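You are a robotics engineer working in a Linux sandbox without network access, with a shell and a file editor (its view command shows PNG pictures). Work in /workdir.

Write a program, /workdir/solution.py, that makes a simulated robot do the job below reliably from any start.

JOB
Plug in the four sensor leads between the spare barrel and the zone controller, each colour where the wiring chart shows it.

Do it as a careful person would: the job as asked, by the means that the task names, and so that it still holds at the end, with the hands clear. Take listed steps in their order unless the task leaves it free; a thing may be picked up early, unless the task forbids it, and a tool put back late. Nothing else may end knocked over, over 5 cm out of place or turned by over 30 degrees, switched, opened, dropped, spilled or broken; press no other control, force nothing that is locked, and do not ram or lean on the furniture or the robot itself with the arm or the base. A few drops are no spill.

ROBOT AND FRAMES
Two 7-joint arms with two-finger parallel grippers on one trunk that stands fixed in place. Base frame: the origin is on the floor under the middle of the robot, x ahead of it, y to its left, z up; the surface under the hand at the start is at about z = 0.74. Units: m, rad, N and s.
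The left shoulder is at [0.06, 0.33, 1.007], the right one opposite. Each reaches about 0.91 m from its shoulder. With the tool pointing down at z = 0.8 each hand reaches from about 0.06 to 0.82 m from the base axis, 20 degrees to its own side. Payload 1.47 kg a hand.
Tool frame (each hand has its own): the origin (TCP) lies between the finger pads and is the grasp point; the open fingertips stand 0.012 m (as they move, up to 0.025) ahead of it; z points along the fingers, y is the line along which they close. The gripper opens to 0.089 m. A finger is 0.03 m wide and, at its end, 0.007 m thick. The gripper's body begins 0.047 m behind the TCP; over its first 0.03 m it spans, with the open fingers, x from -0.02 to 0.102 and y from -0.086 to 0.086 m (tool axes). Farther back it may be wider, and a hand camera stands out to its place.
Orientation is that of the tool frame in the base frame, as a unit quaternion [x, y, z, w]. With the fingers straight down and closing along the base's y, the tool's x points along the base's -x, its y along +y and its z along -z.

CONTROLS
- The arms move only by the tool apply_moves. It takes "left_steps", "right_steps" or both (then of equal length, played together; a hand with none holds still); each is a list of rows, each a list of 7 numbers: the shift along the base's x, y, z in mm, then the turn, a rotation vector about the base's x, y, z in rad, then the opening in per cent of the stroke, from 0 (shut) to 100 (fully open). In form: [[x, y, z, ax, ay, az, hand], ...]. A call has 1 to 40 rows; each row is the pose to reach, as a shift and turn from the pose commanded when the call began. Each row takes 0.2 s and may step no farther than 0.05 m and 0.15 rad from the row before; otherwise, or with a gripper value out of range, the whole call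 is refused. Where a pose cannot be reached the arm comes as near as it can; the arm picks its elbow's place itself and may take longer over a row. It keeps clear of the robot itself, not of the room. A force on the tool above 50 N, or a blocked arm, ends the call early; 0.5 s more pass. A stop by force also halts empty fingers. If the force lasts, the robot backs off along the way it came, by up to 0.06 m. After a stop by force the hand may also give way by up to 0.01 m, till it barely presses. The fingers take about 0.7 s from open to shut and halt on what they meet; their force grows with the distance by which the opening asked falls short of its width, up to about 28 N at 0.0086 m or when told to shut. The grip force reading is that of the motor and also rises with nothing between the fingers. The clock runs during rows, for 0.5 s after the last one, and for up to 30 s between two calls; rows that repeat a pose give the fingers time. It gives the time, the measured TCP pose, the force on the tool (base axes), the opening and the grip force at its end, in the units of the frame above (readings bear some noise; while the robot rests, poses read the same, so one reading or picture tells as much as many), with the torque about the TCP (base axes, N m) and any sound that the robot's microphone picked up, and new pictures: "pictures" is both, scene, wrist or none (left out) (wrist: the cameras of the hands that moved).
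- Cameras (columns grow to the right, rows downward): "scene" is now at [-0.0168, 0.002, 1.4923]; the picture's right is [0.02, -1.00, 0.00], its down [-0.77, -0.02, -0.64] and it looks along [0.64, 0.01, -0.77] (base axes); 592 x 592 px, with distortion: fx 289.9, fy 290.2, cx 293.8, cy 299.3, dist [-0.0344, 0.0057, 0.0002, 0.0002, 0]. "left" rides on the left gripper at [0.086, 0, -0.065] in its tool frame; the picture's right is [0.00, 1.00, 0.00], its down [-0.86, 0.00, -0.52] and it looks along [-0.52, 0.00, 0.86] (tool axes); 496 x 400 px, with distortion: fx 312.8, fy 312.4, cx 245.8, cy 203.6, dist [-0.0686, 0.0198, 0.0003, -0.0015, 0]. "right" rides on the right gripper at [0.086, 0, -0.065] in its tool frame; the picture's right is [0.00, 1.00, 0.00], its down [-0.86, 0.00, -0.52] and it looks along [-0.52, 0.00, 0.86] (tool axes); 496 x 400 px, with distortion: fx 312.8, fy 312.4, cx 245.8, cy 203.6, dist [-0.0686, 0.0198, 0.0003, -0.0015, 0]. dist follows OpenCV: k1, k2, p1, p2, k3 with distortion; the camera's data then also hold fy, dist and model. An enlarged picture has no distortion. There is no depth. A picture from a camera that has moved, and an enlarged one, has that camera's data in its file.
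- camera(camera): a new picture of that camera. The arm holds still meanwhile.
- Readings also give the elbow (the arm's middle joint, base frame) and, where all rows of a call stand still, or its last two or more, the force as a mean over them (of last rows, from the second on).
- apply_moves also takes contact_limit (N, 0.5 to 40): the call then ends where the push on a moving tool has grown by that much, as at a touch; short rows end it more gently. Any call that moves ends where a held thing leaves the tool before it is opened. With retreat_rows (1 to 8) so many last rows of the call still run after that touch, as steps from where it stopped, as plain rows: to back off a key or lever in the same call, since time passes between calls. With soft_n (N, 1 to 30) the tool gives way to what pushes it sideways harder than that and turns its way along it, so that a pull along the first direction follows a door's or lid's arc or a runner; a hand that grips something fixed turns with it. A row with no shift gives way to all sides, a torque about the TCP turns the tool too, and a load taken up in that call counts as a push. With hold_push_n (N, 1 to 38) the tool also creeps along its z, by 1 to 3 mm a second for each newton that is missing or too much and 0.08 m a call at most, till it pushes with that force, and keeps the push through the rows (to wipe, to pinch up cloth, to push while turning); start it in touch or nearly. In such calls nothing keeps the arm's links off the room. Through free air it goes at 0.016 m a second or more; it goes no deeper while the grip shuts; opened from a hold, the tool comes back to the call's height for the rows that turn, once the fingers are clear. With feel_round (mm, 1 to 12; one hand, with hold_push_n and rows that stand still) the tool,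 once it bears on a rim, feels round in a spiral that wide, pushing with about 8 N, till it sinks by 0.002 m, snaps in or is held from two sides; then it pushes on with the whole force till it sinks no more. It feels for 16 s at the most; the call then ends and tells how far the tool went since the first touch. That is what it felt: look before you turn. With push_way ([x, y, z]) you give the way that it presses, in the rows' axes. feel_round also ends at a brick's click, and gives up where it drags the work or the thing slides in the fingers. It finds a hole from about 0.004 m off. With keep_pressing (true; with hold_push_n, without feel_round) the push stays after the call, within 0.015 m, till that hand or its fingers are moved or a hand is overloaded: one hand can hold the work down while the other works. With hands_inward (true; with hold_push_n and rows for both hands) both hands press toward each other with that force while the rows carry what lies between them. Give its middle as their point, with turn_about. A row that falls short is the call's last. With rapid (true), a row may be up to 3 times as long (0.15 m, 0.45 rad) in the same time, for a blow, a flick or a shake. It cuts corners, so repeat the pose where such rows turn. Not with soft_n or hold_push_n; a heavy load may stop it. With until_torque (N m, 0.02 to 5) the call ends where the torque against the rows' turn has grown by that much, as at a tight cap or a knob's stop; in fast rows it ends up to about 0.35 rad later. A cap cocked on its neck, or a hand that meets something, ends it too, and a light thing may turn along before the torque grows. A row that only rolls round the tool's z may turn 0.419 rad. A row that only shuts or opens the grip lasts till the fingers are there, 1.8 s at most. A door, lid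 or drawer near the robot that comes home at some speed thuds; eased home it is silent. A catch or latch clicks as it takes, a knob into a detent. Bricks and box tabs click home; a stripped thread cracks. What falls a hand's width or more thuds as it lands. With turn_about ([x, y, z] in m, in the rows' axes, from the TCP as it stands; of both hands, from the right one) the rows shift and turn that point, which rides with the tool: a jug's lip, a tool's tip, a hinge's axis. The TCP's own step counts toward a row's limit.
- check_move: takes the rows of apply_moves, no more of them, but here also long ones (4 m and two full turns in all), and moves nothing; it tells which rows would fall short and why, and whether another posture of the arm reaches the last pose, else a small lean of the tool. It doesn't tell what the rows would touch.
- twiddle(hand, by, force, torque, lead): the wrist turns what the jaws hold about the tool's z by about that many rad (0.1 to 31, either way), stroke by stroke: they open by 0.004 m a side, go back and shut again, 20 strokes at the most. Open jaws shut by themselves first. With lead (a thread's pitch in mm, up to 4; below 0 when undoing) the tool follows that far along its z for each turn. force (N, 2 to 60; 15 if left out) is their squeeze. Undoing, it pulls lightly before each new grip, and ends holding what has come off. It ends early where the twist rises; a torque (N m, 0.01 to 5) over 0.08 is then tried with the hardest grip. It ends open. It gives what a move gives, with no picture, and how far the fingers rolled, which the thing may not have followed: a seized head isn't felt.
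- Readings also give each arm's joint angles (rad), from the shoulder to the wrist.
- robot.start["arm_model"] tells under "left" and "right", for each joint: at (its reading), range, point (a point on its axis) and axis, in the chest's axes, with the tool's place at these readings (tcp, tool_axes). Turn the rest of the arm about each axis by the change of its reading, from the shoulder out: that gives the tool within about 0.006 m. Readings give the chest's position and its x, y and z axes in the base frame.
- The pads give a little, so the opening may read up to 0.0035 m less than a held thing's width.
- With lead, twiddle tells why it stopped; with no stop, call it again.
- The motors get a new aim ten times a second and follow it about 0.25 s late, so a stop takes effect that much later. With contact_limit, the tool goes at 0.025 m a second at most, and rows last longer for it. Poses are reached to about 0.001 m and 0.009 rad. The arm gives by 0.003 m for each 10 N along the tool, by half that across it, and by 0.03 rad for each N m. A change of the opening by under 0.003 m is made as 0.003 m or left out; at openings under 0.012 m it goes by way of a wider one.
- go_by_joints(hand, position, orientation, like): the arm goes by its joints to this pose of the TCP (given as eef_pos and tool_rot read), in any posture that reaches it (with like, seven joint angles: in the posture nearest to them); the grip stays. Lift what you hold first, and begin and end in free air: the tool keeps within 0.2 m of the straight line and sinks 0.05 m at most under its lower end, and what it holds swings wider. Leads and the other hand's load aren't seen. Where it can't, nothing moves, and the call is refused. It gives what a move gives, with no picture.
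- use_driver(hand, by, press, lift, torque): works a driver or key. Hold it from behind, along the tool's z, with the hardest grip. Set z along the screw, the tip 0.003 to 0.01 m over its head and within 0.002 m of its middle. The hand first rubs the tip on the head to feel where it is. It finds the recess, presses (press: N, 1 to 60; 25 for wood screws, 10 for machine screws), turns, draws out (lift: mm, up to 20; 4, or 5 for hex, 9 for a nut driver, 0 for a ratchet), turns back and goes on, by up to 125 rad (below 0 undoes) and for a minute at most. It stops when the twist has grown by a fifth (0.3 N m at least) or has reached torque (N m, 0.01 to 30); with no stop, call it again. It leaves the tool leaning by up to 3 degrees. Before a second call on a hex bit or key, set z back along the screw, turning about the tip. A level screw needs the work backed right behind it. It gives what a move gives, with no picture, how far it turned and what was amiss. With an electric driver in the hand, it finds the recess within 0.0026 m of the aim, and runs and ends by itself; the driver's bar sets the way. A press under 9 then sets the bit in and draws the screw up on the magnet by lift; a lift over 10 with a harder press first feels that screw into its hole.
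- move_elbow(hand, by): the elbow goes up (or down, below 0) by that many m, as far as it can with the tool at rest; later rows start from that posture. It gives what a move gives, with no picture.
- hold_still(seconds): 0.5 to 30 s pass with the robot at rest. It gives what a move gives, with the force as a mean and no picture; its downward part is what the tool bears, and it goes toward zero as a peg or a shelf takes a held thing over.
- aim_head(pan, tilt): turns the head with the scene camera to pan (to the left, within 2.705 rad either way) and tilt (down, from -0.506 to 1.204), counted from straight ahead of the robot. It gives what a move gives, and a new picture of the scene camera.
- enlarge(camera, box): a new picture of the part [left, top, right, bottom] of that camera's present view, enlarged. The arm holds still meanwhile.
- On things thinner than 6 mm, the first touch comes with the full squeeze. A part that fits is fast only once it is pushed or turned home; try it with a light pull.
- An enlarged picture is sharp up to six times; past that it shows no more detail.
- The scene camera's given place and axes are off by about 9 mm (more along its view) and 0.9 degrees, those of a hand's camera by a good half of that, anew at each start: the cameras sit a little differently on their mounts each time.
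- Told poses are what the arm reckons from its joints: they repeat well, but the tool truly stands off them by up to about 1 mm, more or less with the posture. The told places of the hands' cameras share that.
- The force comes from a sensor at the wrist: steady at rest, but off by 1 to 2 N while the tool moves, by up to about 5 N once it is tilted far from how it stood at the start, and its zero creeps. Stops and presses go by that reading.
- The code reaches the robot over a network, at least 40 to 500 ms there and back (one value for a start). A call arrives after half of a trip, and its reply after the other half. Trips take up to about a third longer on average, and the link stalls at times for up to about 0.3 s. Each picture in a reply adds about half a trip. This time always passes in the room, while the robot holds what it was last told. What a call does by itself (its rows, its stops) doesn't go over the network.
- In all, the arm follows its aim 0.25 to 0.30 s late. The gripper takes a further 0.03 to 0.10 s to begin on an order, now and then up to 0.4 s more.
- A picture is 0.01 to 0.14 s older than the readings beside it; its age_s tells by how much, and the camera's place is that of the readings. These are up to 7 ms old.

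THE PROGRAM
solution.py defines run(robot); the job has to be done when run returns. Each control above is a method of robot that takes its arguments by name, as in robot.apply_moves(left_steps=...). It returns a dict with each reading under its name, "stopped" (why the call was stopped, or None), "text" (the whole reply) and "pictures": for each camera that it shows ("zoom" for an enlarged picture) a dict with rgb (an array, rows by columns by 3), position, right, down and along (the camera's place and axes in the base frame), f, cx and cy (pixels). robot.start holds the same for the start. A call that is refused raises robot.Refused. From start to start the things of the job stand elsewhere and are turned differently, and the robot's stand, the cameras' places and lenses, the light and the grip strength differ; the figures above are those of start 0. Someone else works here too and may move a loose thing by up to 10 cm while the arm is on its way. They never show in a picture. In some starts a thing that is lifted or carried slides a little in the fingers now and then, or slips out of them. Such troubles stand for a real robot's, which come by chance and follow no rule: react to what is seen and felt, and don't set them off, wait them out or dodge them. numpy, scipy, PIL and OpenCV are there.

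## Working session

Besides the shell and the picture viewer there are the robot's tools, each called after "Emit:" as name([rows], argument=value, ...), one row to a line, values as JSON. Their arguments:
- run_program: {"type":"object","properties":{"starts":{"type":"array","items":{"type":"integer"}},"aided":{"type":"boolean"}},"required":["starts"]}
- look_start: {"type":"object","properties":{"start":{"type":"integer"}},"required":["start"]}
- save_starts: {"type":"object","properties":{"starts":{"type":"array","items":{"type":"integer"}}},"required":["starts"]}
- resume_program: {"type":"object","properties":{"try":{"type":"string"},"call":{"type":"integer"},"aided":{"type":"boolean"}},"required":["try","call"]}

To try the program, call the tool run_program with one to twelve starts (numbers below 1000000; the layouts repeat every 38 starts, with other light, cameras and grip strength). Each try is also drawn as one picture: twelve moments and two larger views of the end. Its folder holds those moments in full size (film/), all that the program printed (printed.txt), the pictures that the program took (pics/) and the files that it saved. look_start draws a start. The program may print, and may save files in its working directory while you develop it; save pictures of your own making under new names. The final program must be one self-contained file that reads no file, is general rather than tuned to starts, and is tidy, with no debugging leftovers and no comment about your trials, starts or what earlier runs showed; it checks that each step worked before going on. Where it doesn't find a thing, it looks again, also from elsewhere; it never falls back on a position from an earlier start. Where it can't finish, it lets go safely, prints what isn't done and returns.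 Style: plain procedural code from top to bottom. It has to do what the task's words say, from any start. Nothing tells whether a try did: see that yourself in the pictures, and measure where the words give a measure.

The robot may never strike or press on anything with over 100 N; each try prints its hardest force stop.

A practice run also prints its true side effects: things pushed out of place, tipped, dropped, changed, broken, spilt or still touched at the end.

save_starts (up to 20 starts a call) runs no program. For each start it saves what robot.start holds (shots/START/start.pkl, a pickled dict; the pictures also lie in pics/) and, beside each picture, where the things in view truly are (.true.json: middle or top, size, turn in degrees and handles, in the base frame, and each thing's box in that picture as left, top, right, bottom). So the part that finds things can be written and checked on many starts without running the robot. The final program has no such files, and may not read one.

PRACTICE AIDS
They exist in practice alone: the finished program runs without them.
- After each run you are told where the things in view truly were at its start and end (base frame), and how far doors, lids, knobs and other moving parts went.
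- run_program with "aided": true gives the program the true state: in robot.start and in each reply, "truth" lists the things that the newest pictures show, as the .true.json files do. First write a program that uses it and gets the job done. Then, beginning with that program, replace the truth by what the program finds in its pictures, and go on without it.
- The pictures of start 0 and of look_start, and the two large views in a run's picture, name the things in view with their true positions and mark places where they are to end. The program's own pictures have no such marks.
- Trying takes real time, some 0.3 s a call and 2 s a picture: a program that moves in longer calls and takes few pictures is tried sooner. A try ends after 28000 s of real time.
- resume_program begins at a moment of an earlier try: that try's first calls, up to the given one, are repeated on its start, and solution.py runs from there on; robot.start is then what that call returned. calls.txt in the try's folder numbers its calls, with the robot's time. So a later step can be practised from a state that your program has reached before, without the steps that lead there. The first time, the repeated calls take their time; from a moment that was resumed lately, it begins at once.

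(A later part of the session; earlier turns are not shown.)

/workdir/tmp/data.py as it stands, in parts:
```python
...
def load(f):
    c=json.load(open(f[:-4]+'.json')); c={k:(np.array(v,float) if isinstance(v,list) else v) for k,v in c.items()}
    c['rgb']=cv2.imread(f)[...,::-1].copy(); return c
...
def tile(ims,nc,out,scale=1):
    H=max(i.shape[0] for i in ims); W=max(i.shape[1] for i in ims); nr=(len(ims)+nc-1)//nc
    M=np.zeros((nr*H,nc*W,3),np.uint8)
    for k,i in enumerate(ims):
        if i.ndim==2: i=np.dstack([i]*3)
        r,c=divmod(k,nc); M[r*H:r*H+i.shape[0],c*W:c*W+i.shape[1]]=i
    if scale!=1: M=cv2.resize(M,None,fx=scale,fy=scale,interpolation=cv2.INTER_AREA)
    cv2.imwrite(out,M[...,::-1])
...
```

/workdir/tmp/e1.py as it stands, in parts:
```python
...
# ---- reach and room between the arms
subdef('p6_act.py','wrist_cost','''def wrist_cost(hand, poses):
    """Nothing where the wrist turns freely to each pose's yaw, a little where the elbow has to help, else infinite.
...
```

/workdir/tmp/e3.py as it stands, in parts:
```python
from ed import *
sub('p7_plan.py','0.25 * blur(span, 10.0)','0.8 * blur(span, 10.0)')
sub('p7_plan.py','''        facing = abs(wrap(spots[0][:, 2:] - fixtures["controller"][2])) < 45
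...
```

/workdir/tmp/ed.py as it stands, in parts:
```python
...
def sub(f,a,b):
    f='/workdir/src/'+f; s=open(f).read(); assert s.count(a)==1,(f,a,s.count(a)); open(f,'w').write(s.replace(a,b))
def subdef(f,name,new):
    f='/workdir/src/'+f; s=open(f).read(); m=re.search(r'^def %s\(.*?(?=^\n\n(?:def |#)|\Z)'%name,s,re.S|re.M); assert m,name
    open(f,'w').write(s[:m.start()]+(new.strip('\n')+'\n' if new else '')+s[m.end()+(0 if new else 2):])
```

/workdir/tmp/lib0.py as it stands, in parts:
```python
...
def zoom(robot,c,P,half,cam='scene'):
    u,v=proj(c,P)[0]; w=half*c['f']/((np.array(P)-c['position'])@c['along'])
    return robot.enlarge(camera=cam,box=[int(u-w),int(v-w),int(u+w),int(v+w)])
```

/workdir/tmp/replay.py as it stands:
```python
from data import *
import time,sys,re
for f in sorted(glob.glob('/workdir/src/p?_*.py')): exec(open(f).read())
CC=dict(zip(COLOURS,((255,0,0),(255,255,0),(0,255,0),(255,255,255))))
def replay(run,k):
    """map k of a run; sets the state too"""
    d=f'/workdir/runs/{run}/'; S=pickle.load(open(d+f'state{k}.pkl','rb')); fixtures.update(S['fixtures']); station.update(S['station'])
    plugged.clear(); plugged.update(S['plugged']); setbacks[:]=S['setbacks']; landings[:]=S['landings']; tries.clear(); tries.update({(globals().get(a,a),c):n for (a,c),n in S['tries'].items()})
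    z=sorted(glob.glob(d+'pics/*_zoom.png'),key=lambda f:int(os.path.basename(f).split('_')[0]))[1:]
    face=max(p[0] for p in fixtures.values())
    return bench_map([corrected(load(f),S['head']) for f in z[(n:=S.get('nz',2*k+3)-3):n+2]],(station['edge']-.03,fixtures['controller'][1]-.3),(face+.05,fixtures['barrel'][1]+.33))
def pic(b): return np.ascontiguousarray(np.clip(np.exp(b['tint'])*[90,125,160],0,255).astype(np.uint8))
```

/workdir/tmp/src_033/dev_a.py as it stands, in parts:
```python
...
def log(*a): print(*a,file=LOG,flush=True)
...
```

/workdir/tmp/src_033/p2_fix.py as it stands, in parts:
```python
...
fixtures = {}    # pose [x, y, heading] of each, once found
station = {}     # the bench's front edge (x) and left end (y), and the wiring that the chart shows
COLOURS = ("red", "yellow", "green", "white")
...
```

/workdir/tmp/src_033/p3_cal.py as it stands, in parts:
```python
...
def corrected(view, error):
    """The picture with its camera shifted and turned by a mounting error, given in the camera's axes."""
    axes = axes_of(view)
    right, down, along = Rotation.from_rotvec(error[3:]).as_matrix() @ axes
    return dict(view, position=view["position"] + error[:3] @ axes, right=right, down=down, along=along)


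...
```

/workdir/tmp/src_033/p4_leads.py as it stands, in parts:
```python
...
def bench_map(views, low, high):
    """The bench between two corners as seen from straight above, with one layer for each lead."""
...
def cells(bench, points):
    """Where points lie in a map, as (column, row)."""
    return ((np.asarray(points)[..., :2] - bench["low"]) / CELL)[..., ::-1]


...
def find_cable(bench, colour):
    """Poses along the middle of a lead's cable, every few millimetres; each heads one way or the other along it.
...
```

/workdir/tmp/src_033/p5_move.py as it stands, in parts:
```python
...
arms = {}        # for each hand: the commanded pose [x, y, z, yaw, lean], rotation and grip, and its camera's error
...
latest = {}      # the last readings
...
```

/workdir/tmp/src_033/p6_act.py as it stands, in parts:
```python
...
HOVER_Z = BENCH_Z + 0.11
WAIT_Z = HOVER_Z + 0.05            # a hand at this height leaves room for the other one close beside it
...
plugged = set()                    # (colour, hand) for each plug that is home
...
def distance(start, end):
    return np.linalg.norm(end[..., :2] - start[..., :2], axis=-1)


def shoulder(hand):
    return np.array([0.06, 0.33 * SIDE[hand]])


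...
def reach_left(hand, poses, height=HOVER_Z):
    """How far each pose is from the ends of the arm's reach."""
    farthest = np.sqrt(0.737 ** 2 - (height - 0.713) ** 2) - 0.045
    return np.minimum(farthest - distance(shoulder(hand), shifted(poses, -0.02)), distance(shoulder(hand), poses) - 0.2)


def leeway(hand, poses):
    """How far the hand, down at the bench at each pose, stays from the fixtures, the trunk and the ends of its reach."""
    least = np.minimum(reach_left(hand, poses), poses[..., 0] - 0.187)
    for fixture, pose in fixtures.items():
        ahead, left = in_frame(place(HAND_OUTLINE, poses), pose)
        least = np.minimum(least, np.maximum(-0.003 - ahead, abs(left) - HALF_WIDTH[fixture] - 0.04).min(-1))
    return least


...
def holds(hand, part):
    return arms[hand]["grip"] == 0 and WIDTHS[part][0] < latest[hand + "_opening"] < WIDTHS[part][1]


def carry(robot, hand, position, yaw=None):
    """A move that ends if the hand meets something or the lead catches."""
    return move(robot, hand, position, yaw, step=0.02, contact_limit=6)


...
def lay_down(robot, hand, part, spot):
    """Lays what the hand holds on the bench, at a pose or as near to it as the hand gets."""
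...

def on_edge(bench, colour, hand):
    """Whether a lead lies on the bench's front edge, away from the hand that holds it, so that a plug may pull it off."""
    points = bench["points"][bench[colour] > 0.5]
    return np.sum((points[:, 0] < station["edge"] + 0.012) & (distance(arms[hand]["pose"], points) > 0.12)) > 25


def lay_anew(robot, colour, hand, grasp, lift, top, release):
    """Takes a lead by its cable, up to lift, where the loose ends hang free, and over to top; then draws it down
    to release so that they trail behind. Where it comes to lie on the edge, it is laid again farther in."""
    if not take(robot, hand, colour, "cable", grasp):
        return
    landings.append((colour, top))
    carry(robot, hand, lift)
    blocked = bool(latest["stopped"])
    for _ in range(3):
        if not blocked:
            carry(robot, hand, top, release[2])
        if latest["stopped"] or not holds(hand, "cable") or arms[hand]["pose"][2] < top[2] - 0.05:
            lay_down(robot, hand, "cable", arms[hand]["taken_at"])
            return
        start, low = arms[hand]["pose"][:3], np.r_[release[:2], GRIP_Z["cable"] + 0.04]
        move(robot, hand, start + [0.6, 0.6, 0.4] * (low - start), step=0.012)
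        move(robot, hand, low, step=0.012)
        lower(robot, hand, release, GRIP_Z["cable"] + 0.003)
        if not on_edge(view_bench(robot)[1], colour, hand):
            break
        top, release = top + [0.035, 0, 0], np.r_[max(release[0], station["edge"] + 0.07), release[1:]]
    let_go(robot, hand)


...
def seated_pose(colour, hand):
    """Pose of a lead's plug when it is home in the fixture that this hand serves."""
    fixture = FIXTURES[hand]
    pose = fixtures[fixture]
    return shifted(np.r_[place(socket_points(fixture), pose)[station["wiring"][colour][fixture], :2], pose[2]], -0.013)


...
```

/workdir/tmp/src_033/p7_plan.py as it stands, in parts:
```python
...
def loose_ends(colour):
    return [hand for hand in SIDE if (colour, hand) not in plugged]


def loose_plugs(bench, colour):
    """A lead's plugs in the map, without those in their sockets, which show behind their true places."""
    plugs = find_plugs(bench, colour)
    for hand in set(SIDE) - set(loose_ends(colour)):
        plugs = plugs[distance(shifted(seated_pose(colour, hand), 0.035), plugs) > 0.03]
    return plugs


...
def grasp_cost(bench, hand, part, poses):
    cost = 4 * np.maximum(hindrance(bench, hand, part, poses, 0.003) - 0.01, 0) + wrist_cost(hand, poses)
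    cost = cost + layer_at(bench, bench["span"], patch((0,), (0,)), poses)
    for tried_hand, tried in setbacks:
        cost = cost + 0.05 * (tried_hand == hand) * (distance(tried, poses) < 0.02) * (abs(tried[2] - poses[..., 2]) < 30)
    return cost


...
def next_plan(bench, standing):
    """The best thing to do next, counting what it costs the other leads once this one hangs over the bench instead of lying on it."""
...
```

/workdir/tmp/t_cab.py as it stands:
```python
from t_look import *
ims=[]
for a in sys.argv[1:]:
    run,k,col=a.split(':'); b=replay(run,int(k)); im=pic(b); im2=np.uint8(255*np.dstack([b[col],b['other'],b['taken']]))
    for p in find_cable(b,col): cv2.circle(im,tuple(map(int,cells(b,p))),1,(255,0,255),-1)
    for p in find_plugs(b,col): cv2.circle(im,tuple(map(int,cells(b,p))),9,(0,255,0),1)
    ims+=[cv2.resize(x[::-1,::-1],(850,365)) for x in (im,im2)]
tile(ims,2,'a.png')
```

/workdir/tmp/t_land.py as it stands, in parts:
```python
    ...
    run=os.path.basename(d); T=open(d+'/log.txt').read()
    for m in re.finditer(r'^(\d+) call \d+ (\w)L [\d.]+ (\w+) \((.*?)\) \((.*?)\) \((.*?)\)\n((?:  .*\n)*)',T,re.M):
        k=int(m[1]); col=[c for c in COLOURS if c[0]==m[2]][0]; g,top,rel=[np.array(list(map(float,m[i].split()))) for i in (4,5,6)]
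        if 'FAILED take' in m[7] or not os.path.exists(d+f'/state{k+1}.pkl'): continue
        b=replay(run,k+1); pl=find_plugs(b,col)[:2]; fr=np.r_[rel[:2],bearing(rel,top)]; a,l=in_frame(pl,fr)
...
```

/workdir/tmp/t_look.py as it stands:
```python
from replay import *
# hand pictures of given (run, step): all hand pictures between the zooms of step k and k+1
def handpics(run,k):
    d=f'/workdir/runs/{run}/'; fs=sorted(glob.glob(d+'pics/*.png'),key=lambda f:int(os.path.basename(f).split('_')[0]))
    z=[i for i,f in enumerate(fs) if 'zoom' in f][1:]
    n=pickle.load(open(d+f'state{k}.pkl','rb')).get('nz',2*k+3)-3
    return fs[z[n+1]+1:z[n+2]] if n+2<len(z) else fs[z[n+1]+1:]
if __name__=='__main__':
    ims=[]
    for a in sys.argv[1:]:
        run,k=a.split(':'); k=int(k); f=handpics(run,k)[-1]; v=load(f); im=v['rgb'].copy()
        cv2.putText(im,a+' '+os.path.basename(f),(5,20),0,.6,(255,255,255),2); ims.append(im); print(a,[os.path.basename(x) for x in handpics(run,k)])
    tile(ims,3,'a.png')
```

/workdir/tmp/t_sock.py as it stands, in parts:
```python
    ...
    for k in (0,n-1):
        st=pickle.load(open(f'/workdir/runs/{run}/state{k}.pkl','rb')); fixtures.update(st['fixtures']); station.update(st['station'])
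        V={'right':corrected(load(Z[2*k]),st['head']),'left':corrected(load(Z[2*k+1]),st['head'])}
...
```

View /workdir/tmp/a.png

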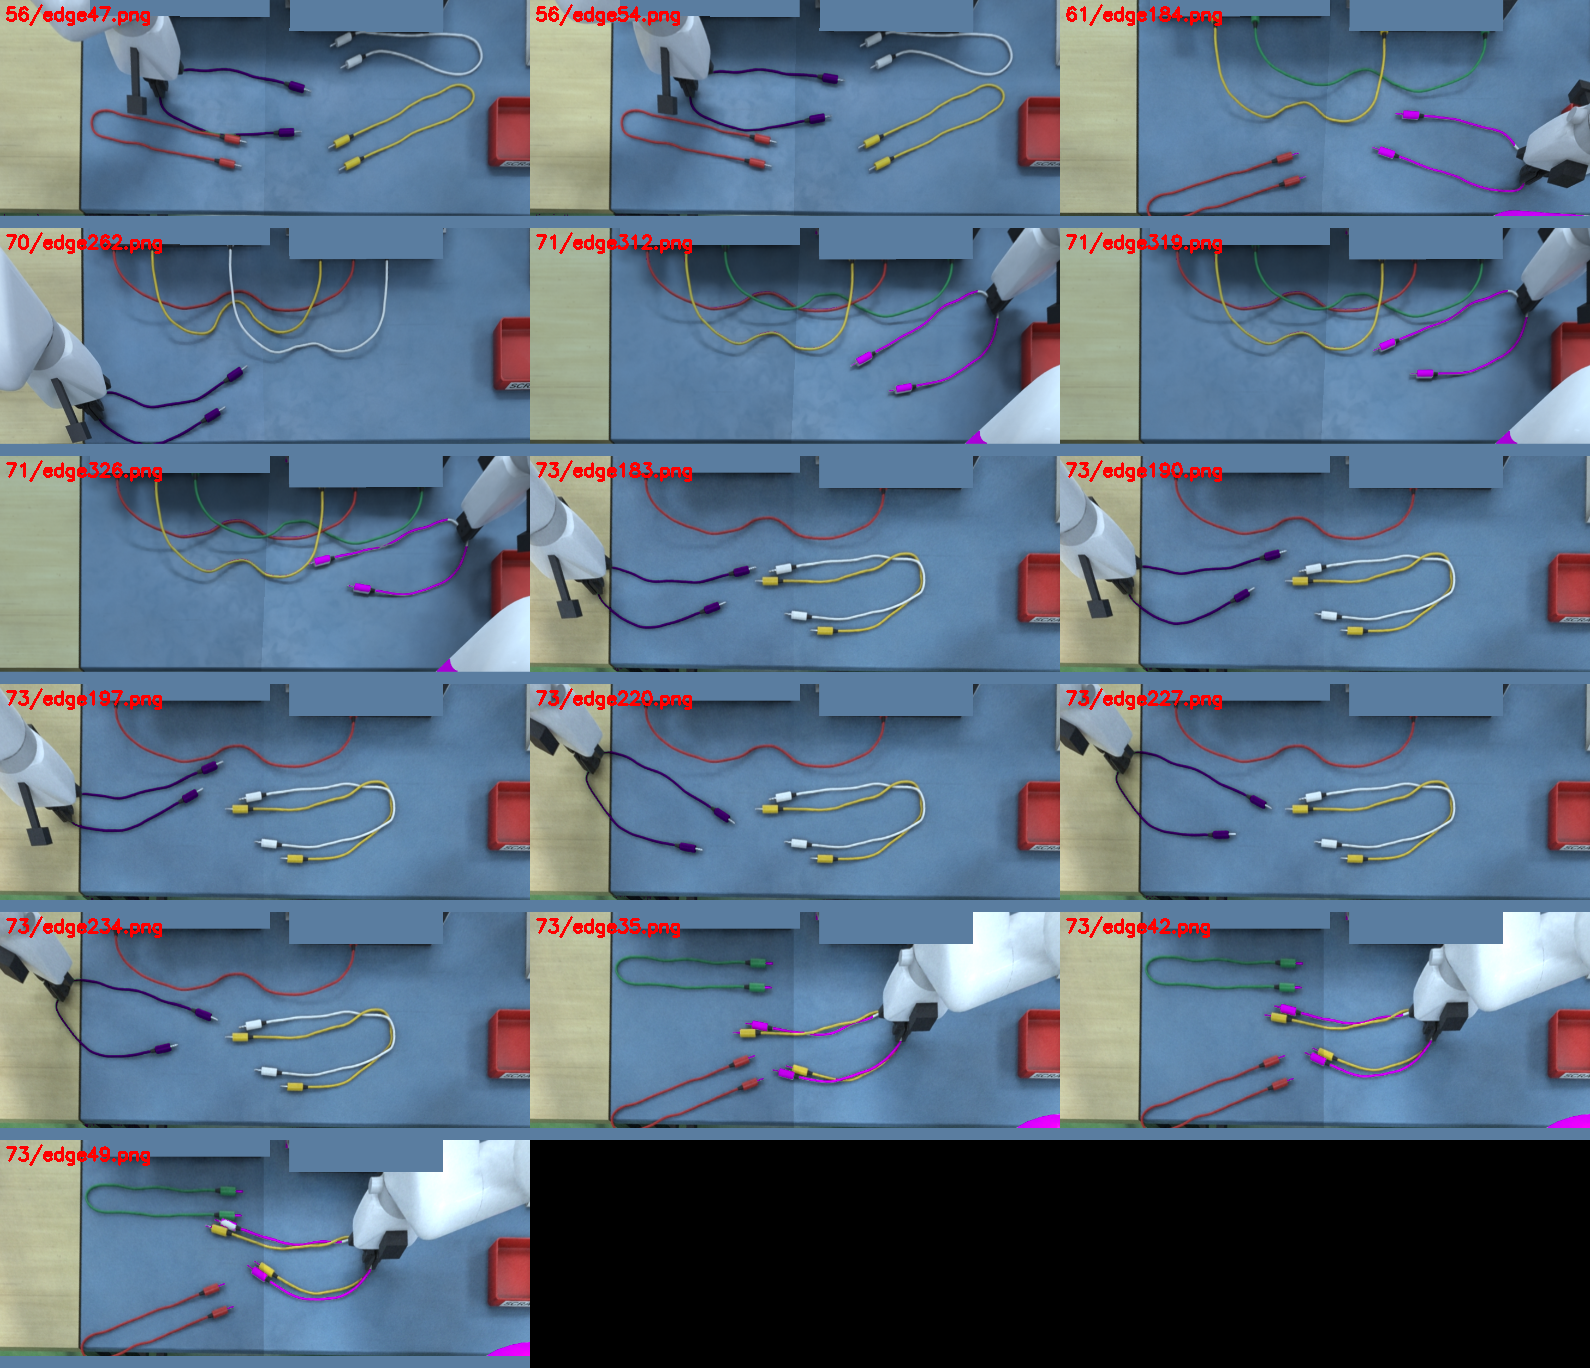

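View /workdir/runs/033_start56/maps.png

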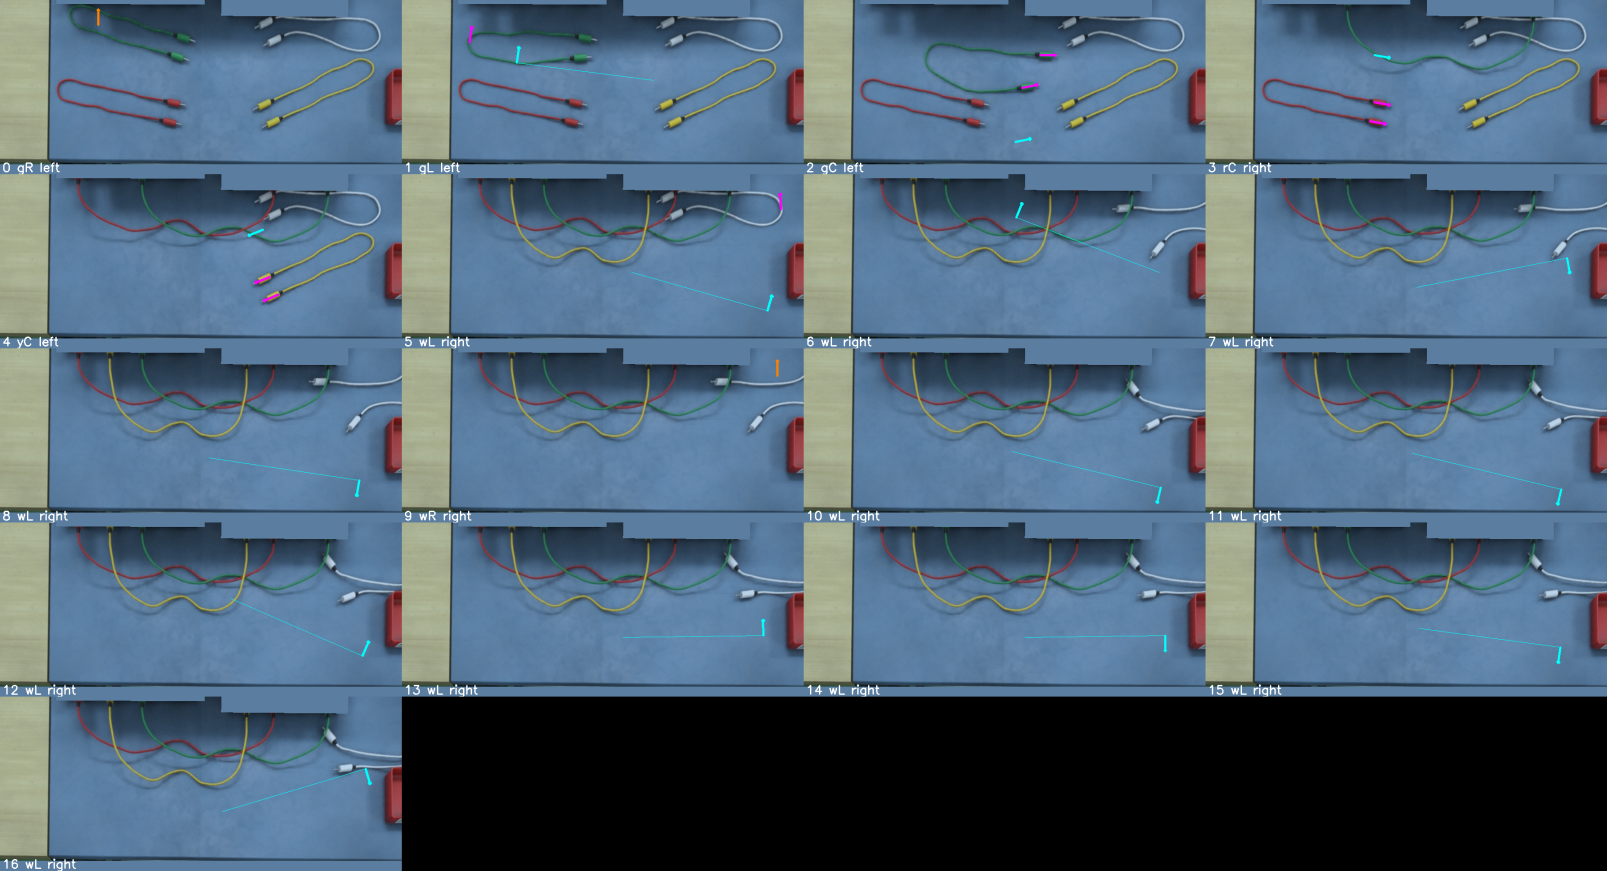

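```bash
cd /workdir; sed -n '/^5 call/,/^16 call/p' runs/033_start56/log.txt | cut -c1-170 | head -60; cd tmp; python t_cab.py 033_start56:6:white 033_start56:13:white
```

```text
5 call 260 wL 1.21 right (0.512 -0.409 4) (0.371 -0.078 1) (0.287 -0.379 -16)
    267 r  [0.5168, -0.4119, 0.7652] 1 0 0 o 0.0032 
    269 r cont6 [0.4665, -0.3461, 1.0294] 1 0 0 o 0.0032  STOP row 11
6 call 279 wL 1.44 right (0.553 -0.489 -41) (0.372 -0.356 1) (0.493 -0.039 -21)
    287 r cont3 [0.5367, -0.4653, 0.7804] -56 -0 0 o 0.022  STOP row 3 
  FAILED lower
  FAILED take
7 call 293 wL 1.70 right (0.554 -0.489 -219) (0.339 -0.035 1) (0.404 -0.369 -169)
  FAILED look_closely
  FAILED take
8 call 302 wL 1.88 right (0.536 -0.499 -99) (0.347 -0.030 1) (0.296 -0.364 -189)
  FAILED look_closely
  FAILED take
9 call 309 wR 1.68 right (0.529 -0.400 -0)
    310 r  [0.4983, -0.3991, 0.85] -0 -20 -0 o 0.0 
    315 r  [0.4536, -0.3994, 0.8502] -0 -20 -0 o 0.0 
10 call 320 wL 2.01 right (0.505 -0.494 -184) (0.361 -0.029 1) (0.280 -0.359 -194)
    327 r cont3 [0.5041, -0.4922, 0.7788] 171 1 -0 o 0.022  STOP row 4 
  FAILED lower
  FAILED take
11 call 334 wL 2.23 right (0.532 -0.491 -174) (0.357 -0.026 1) (0.277 -0.356 -194)
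    343 r cont3 [0.5168, -0.4889, 0.7694] -159 -0 0 o 0.022  STOP row 9 
  FAILED lower
  FAILED take
12 call 349 wL 2.86 right (0.458 -0.477 -53) (0.420 -0.079 1) (0.293 -0.372 -23)
    357 r cont3 [0.458, -0.4675, 0.7707] -66 0 -0 o 0.0217  STOP row 9 
  FAILED lower
  FAILED take
13 call 363 wL 2.63 right (0.548 -0.489 1) (0.335 -0.058 1) (0.338 -0.369 1)
  FAILED look_closely
  FAILED take
14 call 370 wL 2.81 right (0.548 -0.489 -179) (0.335 -0.058 1) (0.338 -0.369 -179)
    381 r cont3 [0.5049, -0.5036, 0.7742] 164 0 0 o 0.022  STOP row 6 
  FAILED lower
  FAILED take
15 call 388 wL 3.03 right (0.552 -0.489 -178) (0.355 -0.040 1) (0.312 -0.354 -188)
  FAILED look_closely
  FAILED take
16 call 397 wL 3.27 right (0.504 -0.484 -173) (0.334 -0.060 1) (0.429 -0.379 -163)Traceback (most recent call last):
  File "/workdir/tmp/t_cab.py", line 1, in <module>
    from t_look import *
  File "/workdir/tmp/t_look.py", line 1, in <module>
    from replay import *
  File "/workdir/tmp/replay.py", line 11
    return bench_map([corrected(load(f),S['head']) for f in z[(n:=S.get('nz',2*k+3)-3):n+2]],(station['edge']-.03,fixtures['controller'][1]-.3),(face+.05,fixtures['barrel'][1]+.33))
                                                               ^^^^^^^^^^^^^^^^^^^^^^
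SyntaxError: assignment expression cannot be used in a comprehension iterable expression
```

View /workdir/tmp/a.png

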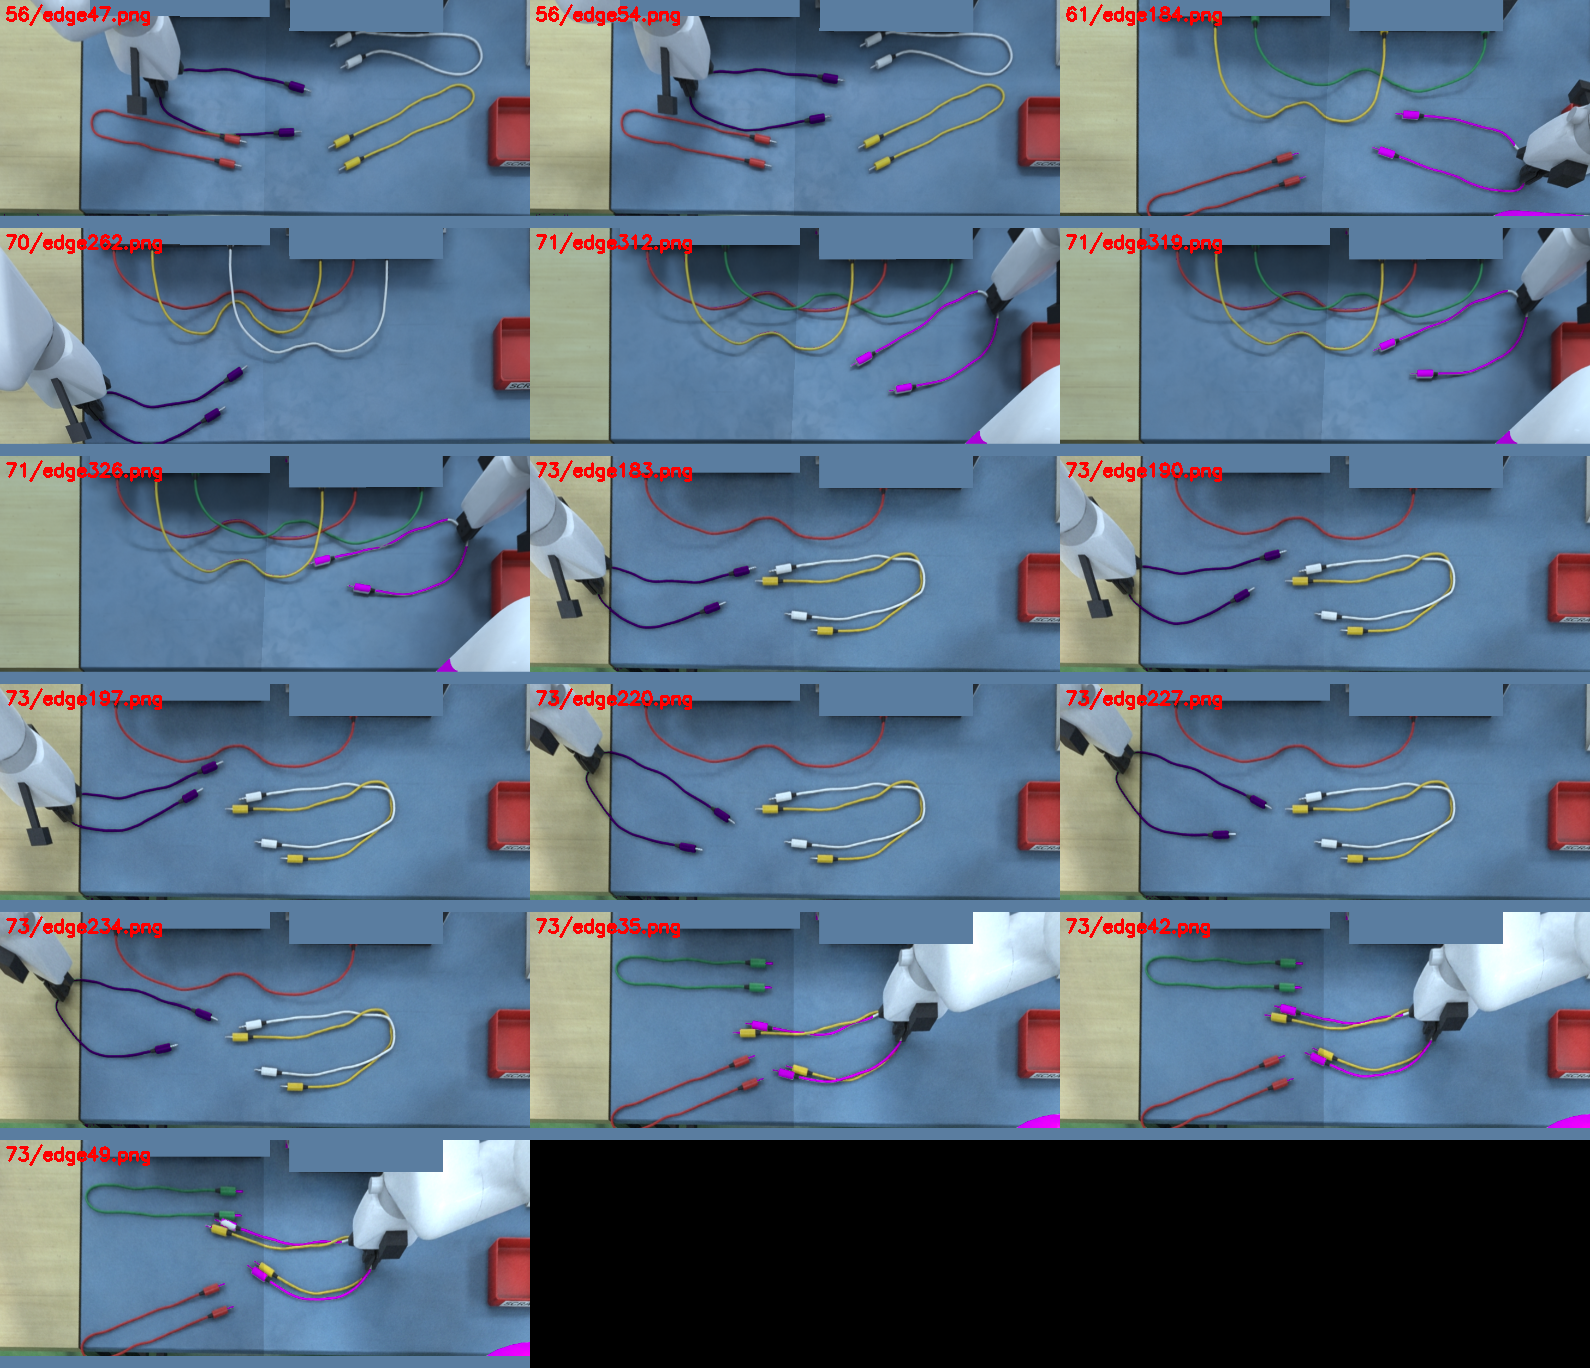

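```bash
cd /workdir/tmp; python - <<'EOF'
s=open('replay.py').read()
s=s.replace("z[(n:=S.get('nz',2*k+3)-3):n+2]],","z[n:n+2]],").replace("    face=max(","    n=S.get('nz',2*k+3)-3; face=max("); open('replay.py','w').write(s)
EOF
python - <<'EOF'
from t_look import *
ims=[]
for k in (6,10,11,12):
    v=load(handpics('033_start56',k)[-1]); ims.append(cv2.resize(v['rgb'],(400,322)))
for k in (6,13):
    b=replay('033_start56',k); im=pic(b)
    for p in find_cable(b,'white'): cv2.circle(im,tuple(map(int,cells(b,p))),1,(255,0,255),-1)
    ims.append(cv2.resize(im[::-1,::-1][:,-420:],(400,322)))
tile(ims,3,'a.png')
EOF
grep -c "cont6.*STOP" ../runs/0{27,28,29,30,33}_start*/log.txt | grep -v ":0"
```

```text
../runs/027_start11/log.txt:2
../runs/033_start56/log.txt:1
../runs/033_start68/log.txt:1
```

View /workdir/tmp/a.png

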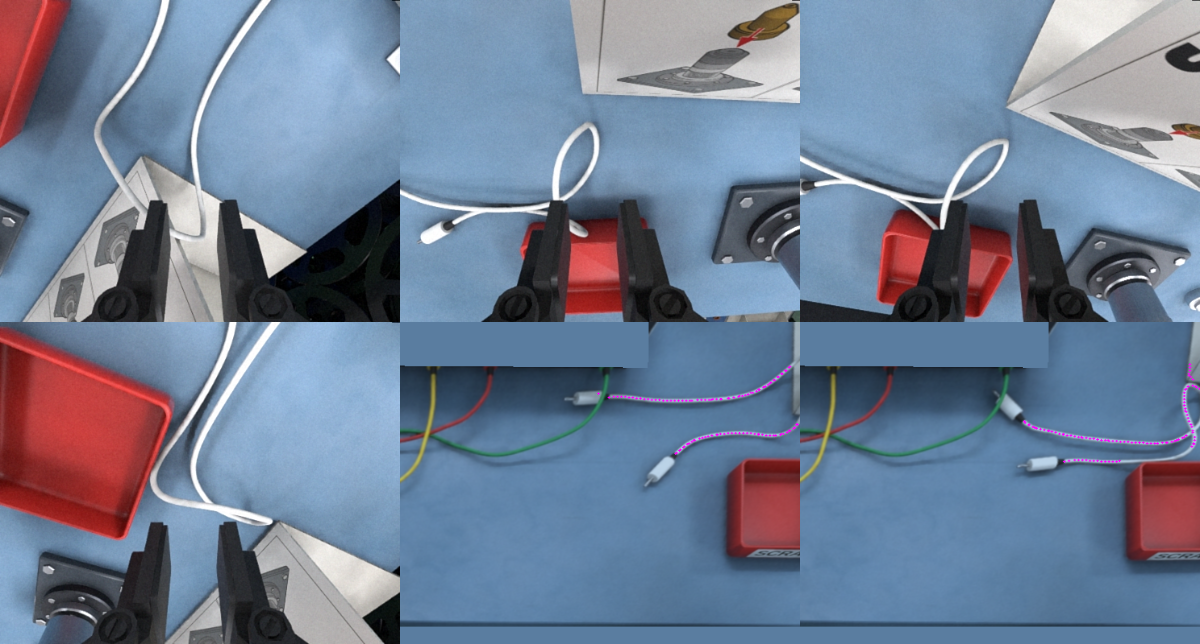

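```bash
cd /workdir/tmp; python - <<'EOF'
from ed import *
subdef('p6_act.py','on_edge','''def on_edge(bench, colour, hand):
    """Whether a plug of the held lead lies on or over the bench's front edge, so that it may pull the lead off."""
    plugs, cable = loose_plugs(bench, colour), find_cable(bench, colour)
    if np.sum(plugs[:, 0] > station["edge"] + 0.03) >= len(loose_ends(colour)):
        return False
    parts = np.r_[plugs, cable]
    return np.any((parts[:, 0] < station["edge"] + 0.03) & (distance(arms[hand]["pose"], parts) > 0.14))


def hoist(robot, hand, lift, front):
    """Lifts the held lead. If it catches under another one, draws it out low to the front first. Tells whether it came free."""
    carry(robot, hand, lift)
    if latest["stopped"]:
        for waypoint in ([*arms[hand]["taken_at"][:2], HOVER_Z], [*front[:2], WAIT_Z], [*front[:2], lift[2]]):
            if not carry(robot, hand, waypoint) and latest["stopped"]:
                return False
    return True
''')
sub('p6_act.py','''    carry(robot, hand, lift)
    blocked = bool(latest["stopped"])
    for _ in range(3):
        if not blocked:
            carry(robot, hand, top, release[2])
        if latest["stopped"] or not holds(hand, "cable") or arms[hand]["pose"][2] < top[2] - 0.05:
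            lay_down(robot, hand, "cable", arms[hand]["taken_at"])
''','''    front = [station["edge"] + 0.09, max(grasp[1], fixtures["controller"][1] - 0.18), grasp[2]]
    free = hoist(robot, hand, lift, front)
    for _ in range(3):
        if free:
            carry(robot, hand, top, release[2])
        if latest["stopped"] or not holds(hand, "cable") or arms[hand]["pose"][2] < top[2] - 0.05:
            lay_down(robot, hand, "cable", front)
''')
sub('p6_act.py','''    """How far the hand, down at the bench at each pose, stays from the fixtures, the trunk and the ends of its reach."""
    least = np.minimum(reach_left(hand, poses), poses[..., 0] - 0.187)
''','''    """How far the hand, down at the bench at each pose, stays from the fixtures, the trunk, the ends of its reach
    and the things that stand on the bench's right part."""
    least = np.min([reach_left(hand, poses), poses[..., 0] - 0.187, poses[..., 1] - fixtures["controller"][1] + 0.255], 0)
''')
sub('p7_plan.py','''        cost = cost + 0.05 * (tried_hand == hand) * (distance(tried, poses) < 0.02) * (abs(tried[2] - poses[..., 2]) < 30)
''','''        cost = cost + 0.05 * (tried_hand == hand) * (distance(tried, poses) < 0.02) * (abs(tried[2] - poses[..., 2]) < 30)
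        cost = cost + (part == "cable") * 2 * np.maximum(0.05 - distance(tried, poses), 0)
''')
# move loose_ends / loose_plugs next to their first use
import re
s=open('/workdir/src/p7_plan.py').read(); m=re.search(r'def loose_ends.*?(?=def by_plug)',s,re.S); block=m[0]
open('/workdir/src/p7_plan.py','w').write(s.replace(block,''))
s=open('/workdir/src/p6_act.py').read(); m=re.search(r'def seated_pose.*?(?=def before_socket)',s,re.S); seat=m[0]
s=s.replace(seat,'').replace('def shoulder(hand):',seat+block+'def shoulder(hand):'); open('/workdir/src/p6_act.py','w').write(s)
EOF
python - <<'EOF'
from t_look import *
# on_edge on the saved pictures of all lays in 032/033
for d in sorted(glob.glob('/workdir/runs/033_start*')):
    run=os.path.basename(d); T=open(d+'/log.txt').read()
    fs=sorted(glob.glob(d+'/pics/*zoom.png'),key=lambda f:int(os.path.basename(f).split('_')[0]))[1:]; out=[]
    for m in re.finditer(r'^(\d+) call \d+ (\w)L [\d.]+ (\w+) \((.*?)\) \((.*?)\) \((.*?)\)\n((?:  .*\n)*)',T,re.M):
        k=int(m[1]); col=[c for c in COLOURS if c[0]==m[2]][0]
        if 'on_edge' not in m[7]: continue
        S=pickle.load(open(d+f'/state{k}.pkl','rb')); fixtures.update(S['fixtures']); station.update(S['station']); plugged.clear(); plugged.update(S['plugged'])
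        n=S['nz']-1; face=max(p[0] for p in fixtures.values())
        b=bench_map([corrected(load(f),S['head']) for f in fs[n:n+2]],(station['edge']-.03,fixtures['controller'][1]-.3),(face+.05,fixtures['barrel'][1]+.33))
        arms[m[3]]={'pose':np.array(list(map(float,m[6].split())))}
        out.append('%s%d:%d/%s'%(m[2],k,len(loose_plugs(b,col)),'EDGE' if on_edge(b,col,m[3]) else '-'))
    print(run,*out,flush=True)
d='/workdir/runs/032_start40'; fs=sorted(glob.glob(d+'/pics/*zoom.png'),key=lambda f:int(os.path.basename(f).split('_')[0]))
S=pickle.load(open('/workdir/runs/030_start40/state4.pkl','rb')); fixtures.update(S['fixtures']); station.update(S['station']); plugged.clear(); plugged.update(S['plugged']); arms['right']={'pose':np.array([.316,-.37,0])}
for n in (0,2):
    b=bench_map([corrected(load(f),S['head']) for f in fs[n:n+2]],(station['edge']-.03,fixtures['controller'][1]-.3),(.66,fixtures['barrel'][1]+.33)); print(len(fs),loose_plugs(b,'white'),on_edge(b,'white','right'))
for k in (6,8,11):
    b=replay('033_start56',k); c,a,A=next_plan(b,set(plugged)); print(k,'%.2f'%c,a.__name__,*[np.round(x,3) for x in A[2:]])
EOF
```

```text
033_start56 g1:2/-
033_start57 g0:2/- w4:2/-
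033_start58 g0:2/- w5:2/-
033_start59 w1:2/- g2:2/-
033_start61 y1:2/- w3:3/- w4:2/-
033_start62 w0:2/- g3:2/-
033_start63 w0:2/- r1:2/- y3:2/- g7:2/-
033_start64 g1:2/-
033_start68 w1:2/- g3:2/-
033_start70 w2:2/- g4:2/-
033_start71 g1:2/- g2:2/- w7:3/-
033_start73 w0:2/- y2:1/- w3:1/- g4:2/- g5:2/- y7:1/- w8:3/- y10:2/-
8 [[  0.43    -0.1195  93.    ]
 [  0.2805  -0.176  118.    ]] True
8 [[  0.325   -0.1765 114.    ]
 [  0.457   -0.1185  94.    ]] False
6 1.62 lay_anew [  0.521  -0.449 -64.517] [ 0.439 -0.396  1.15 ] [ 0.35  -0.399  1.12 ] [  0.491  -0.089 -24.517]
8 1.65 rake [ 0.529 -0.4   -0.5  ]
11 2.73 lay_anew [   0.463   -0.364 -104.841] [ 0.439 -0.347  1.15 ] [ 0.391 -0.348  1.12 ] [  0.478  -0.019 -14.841]
```

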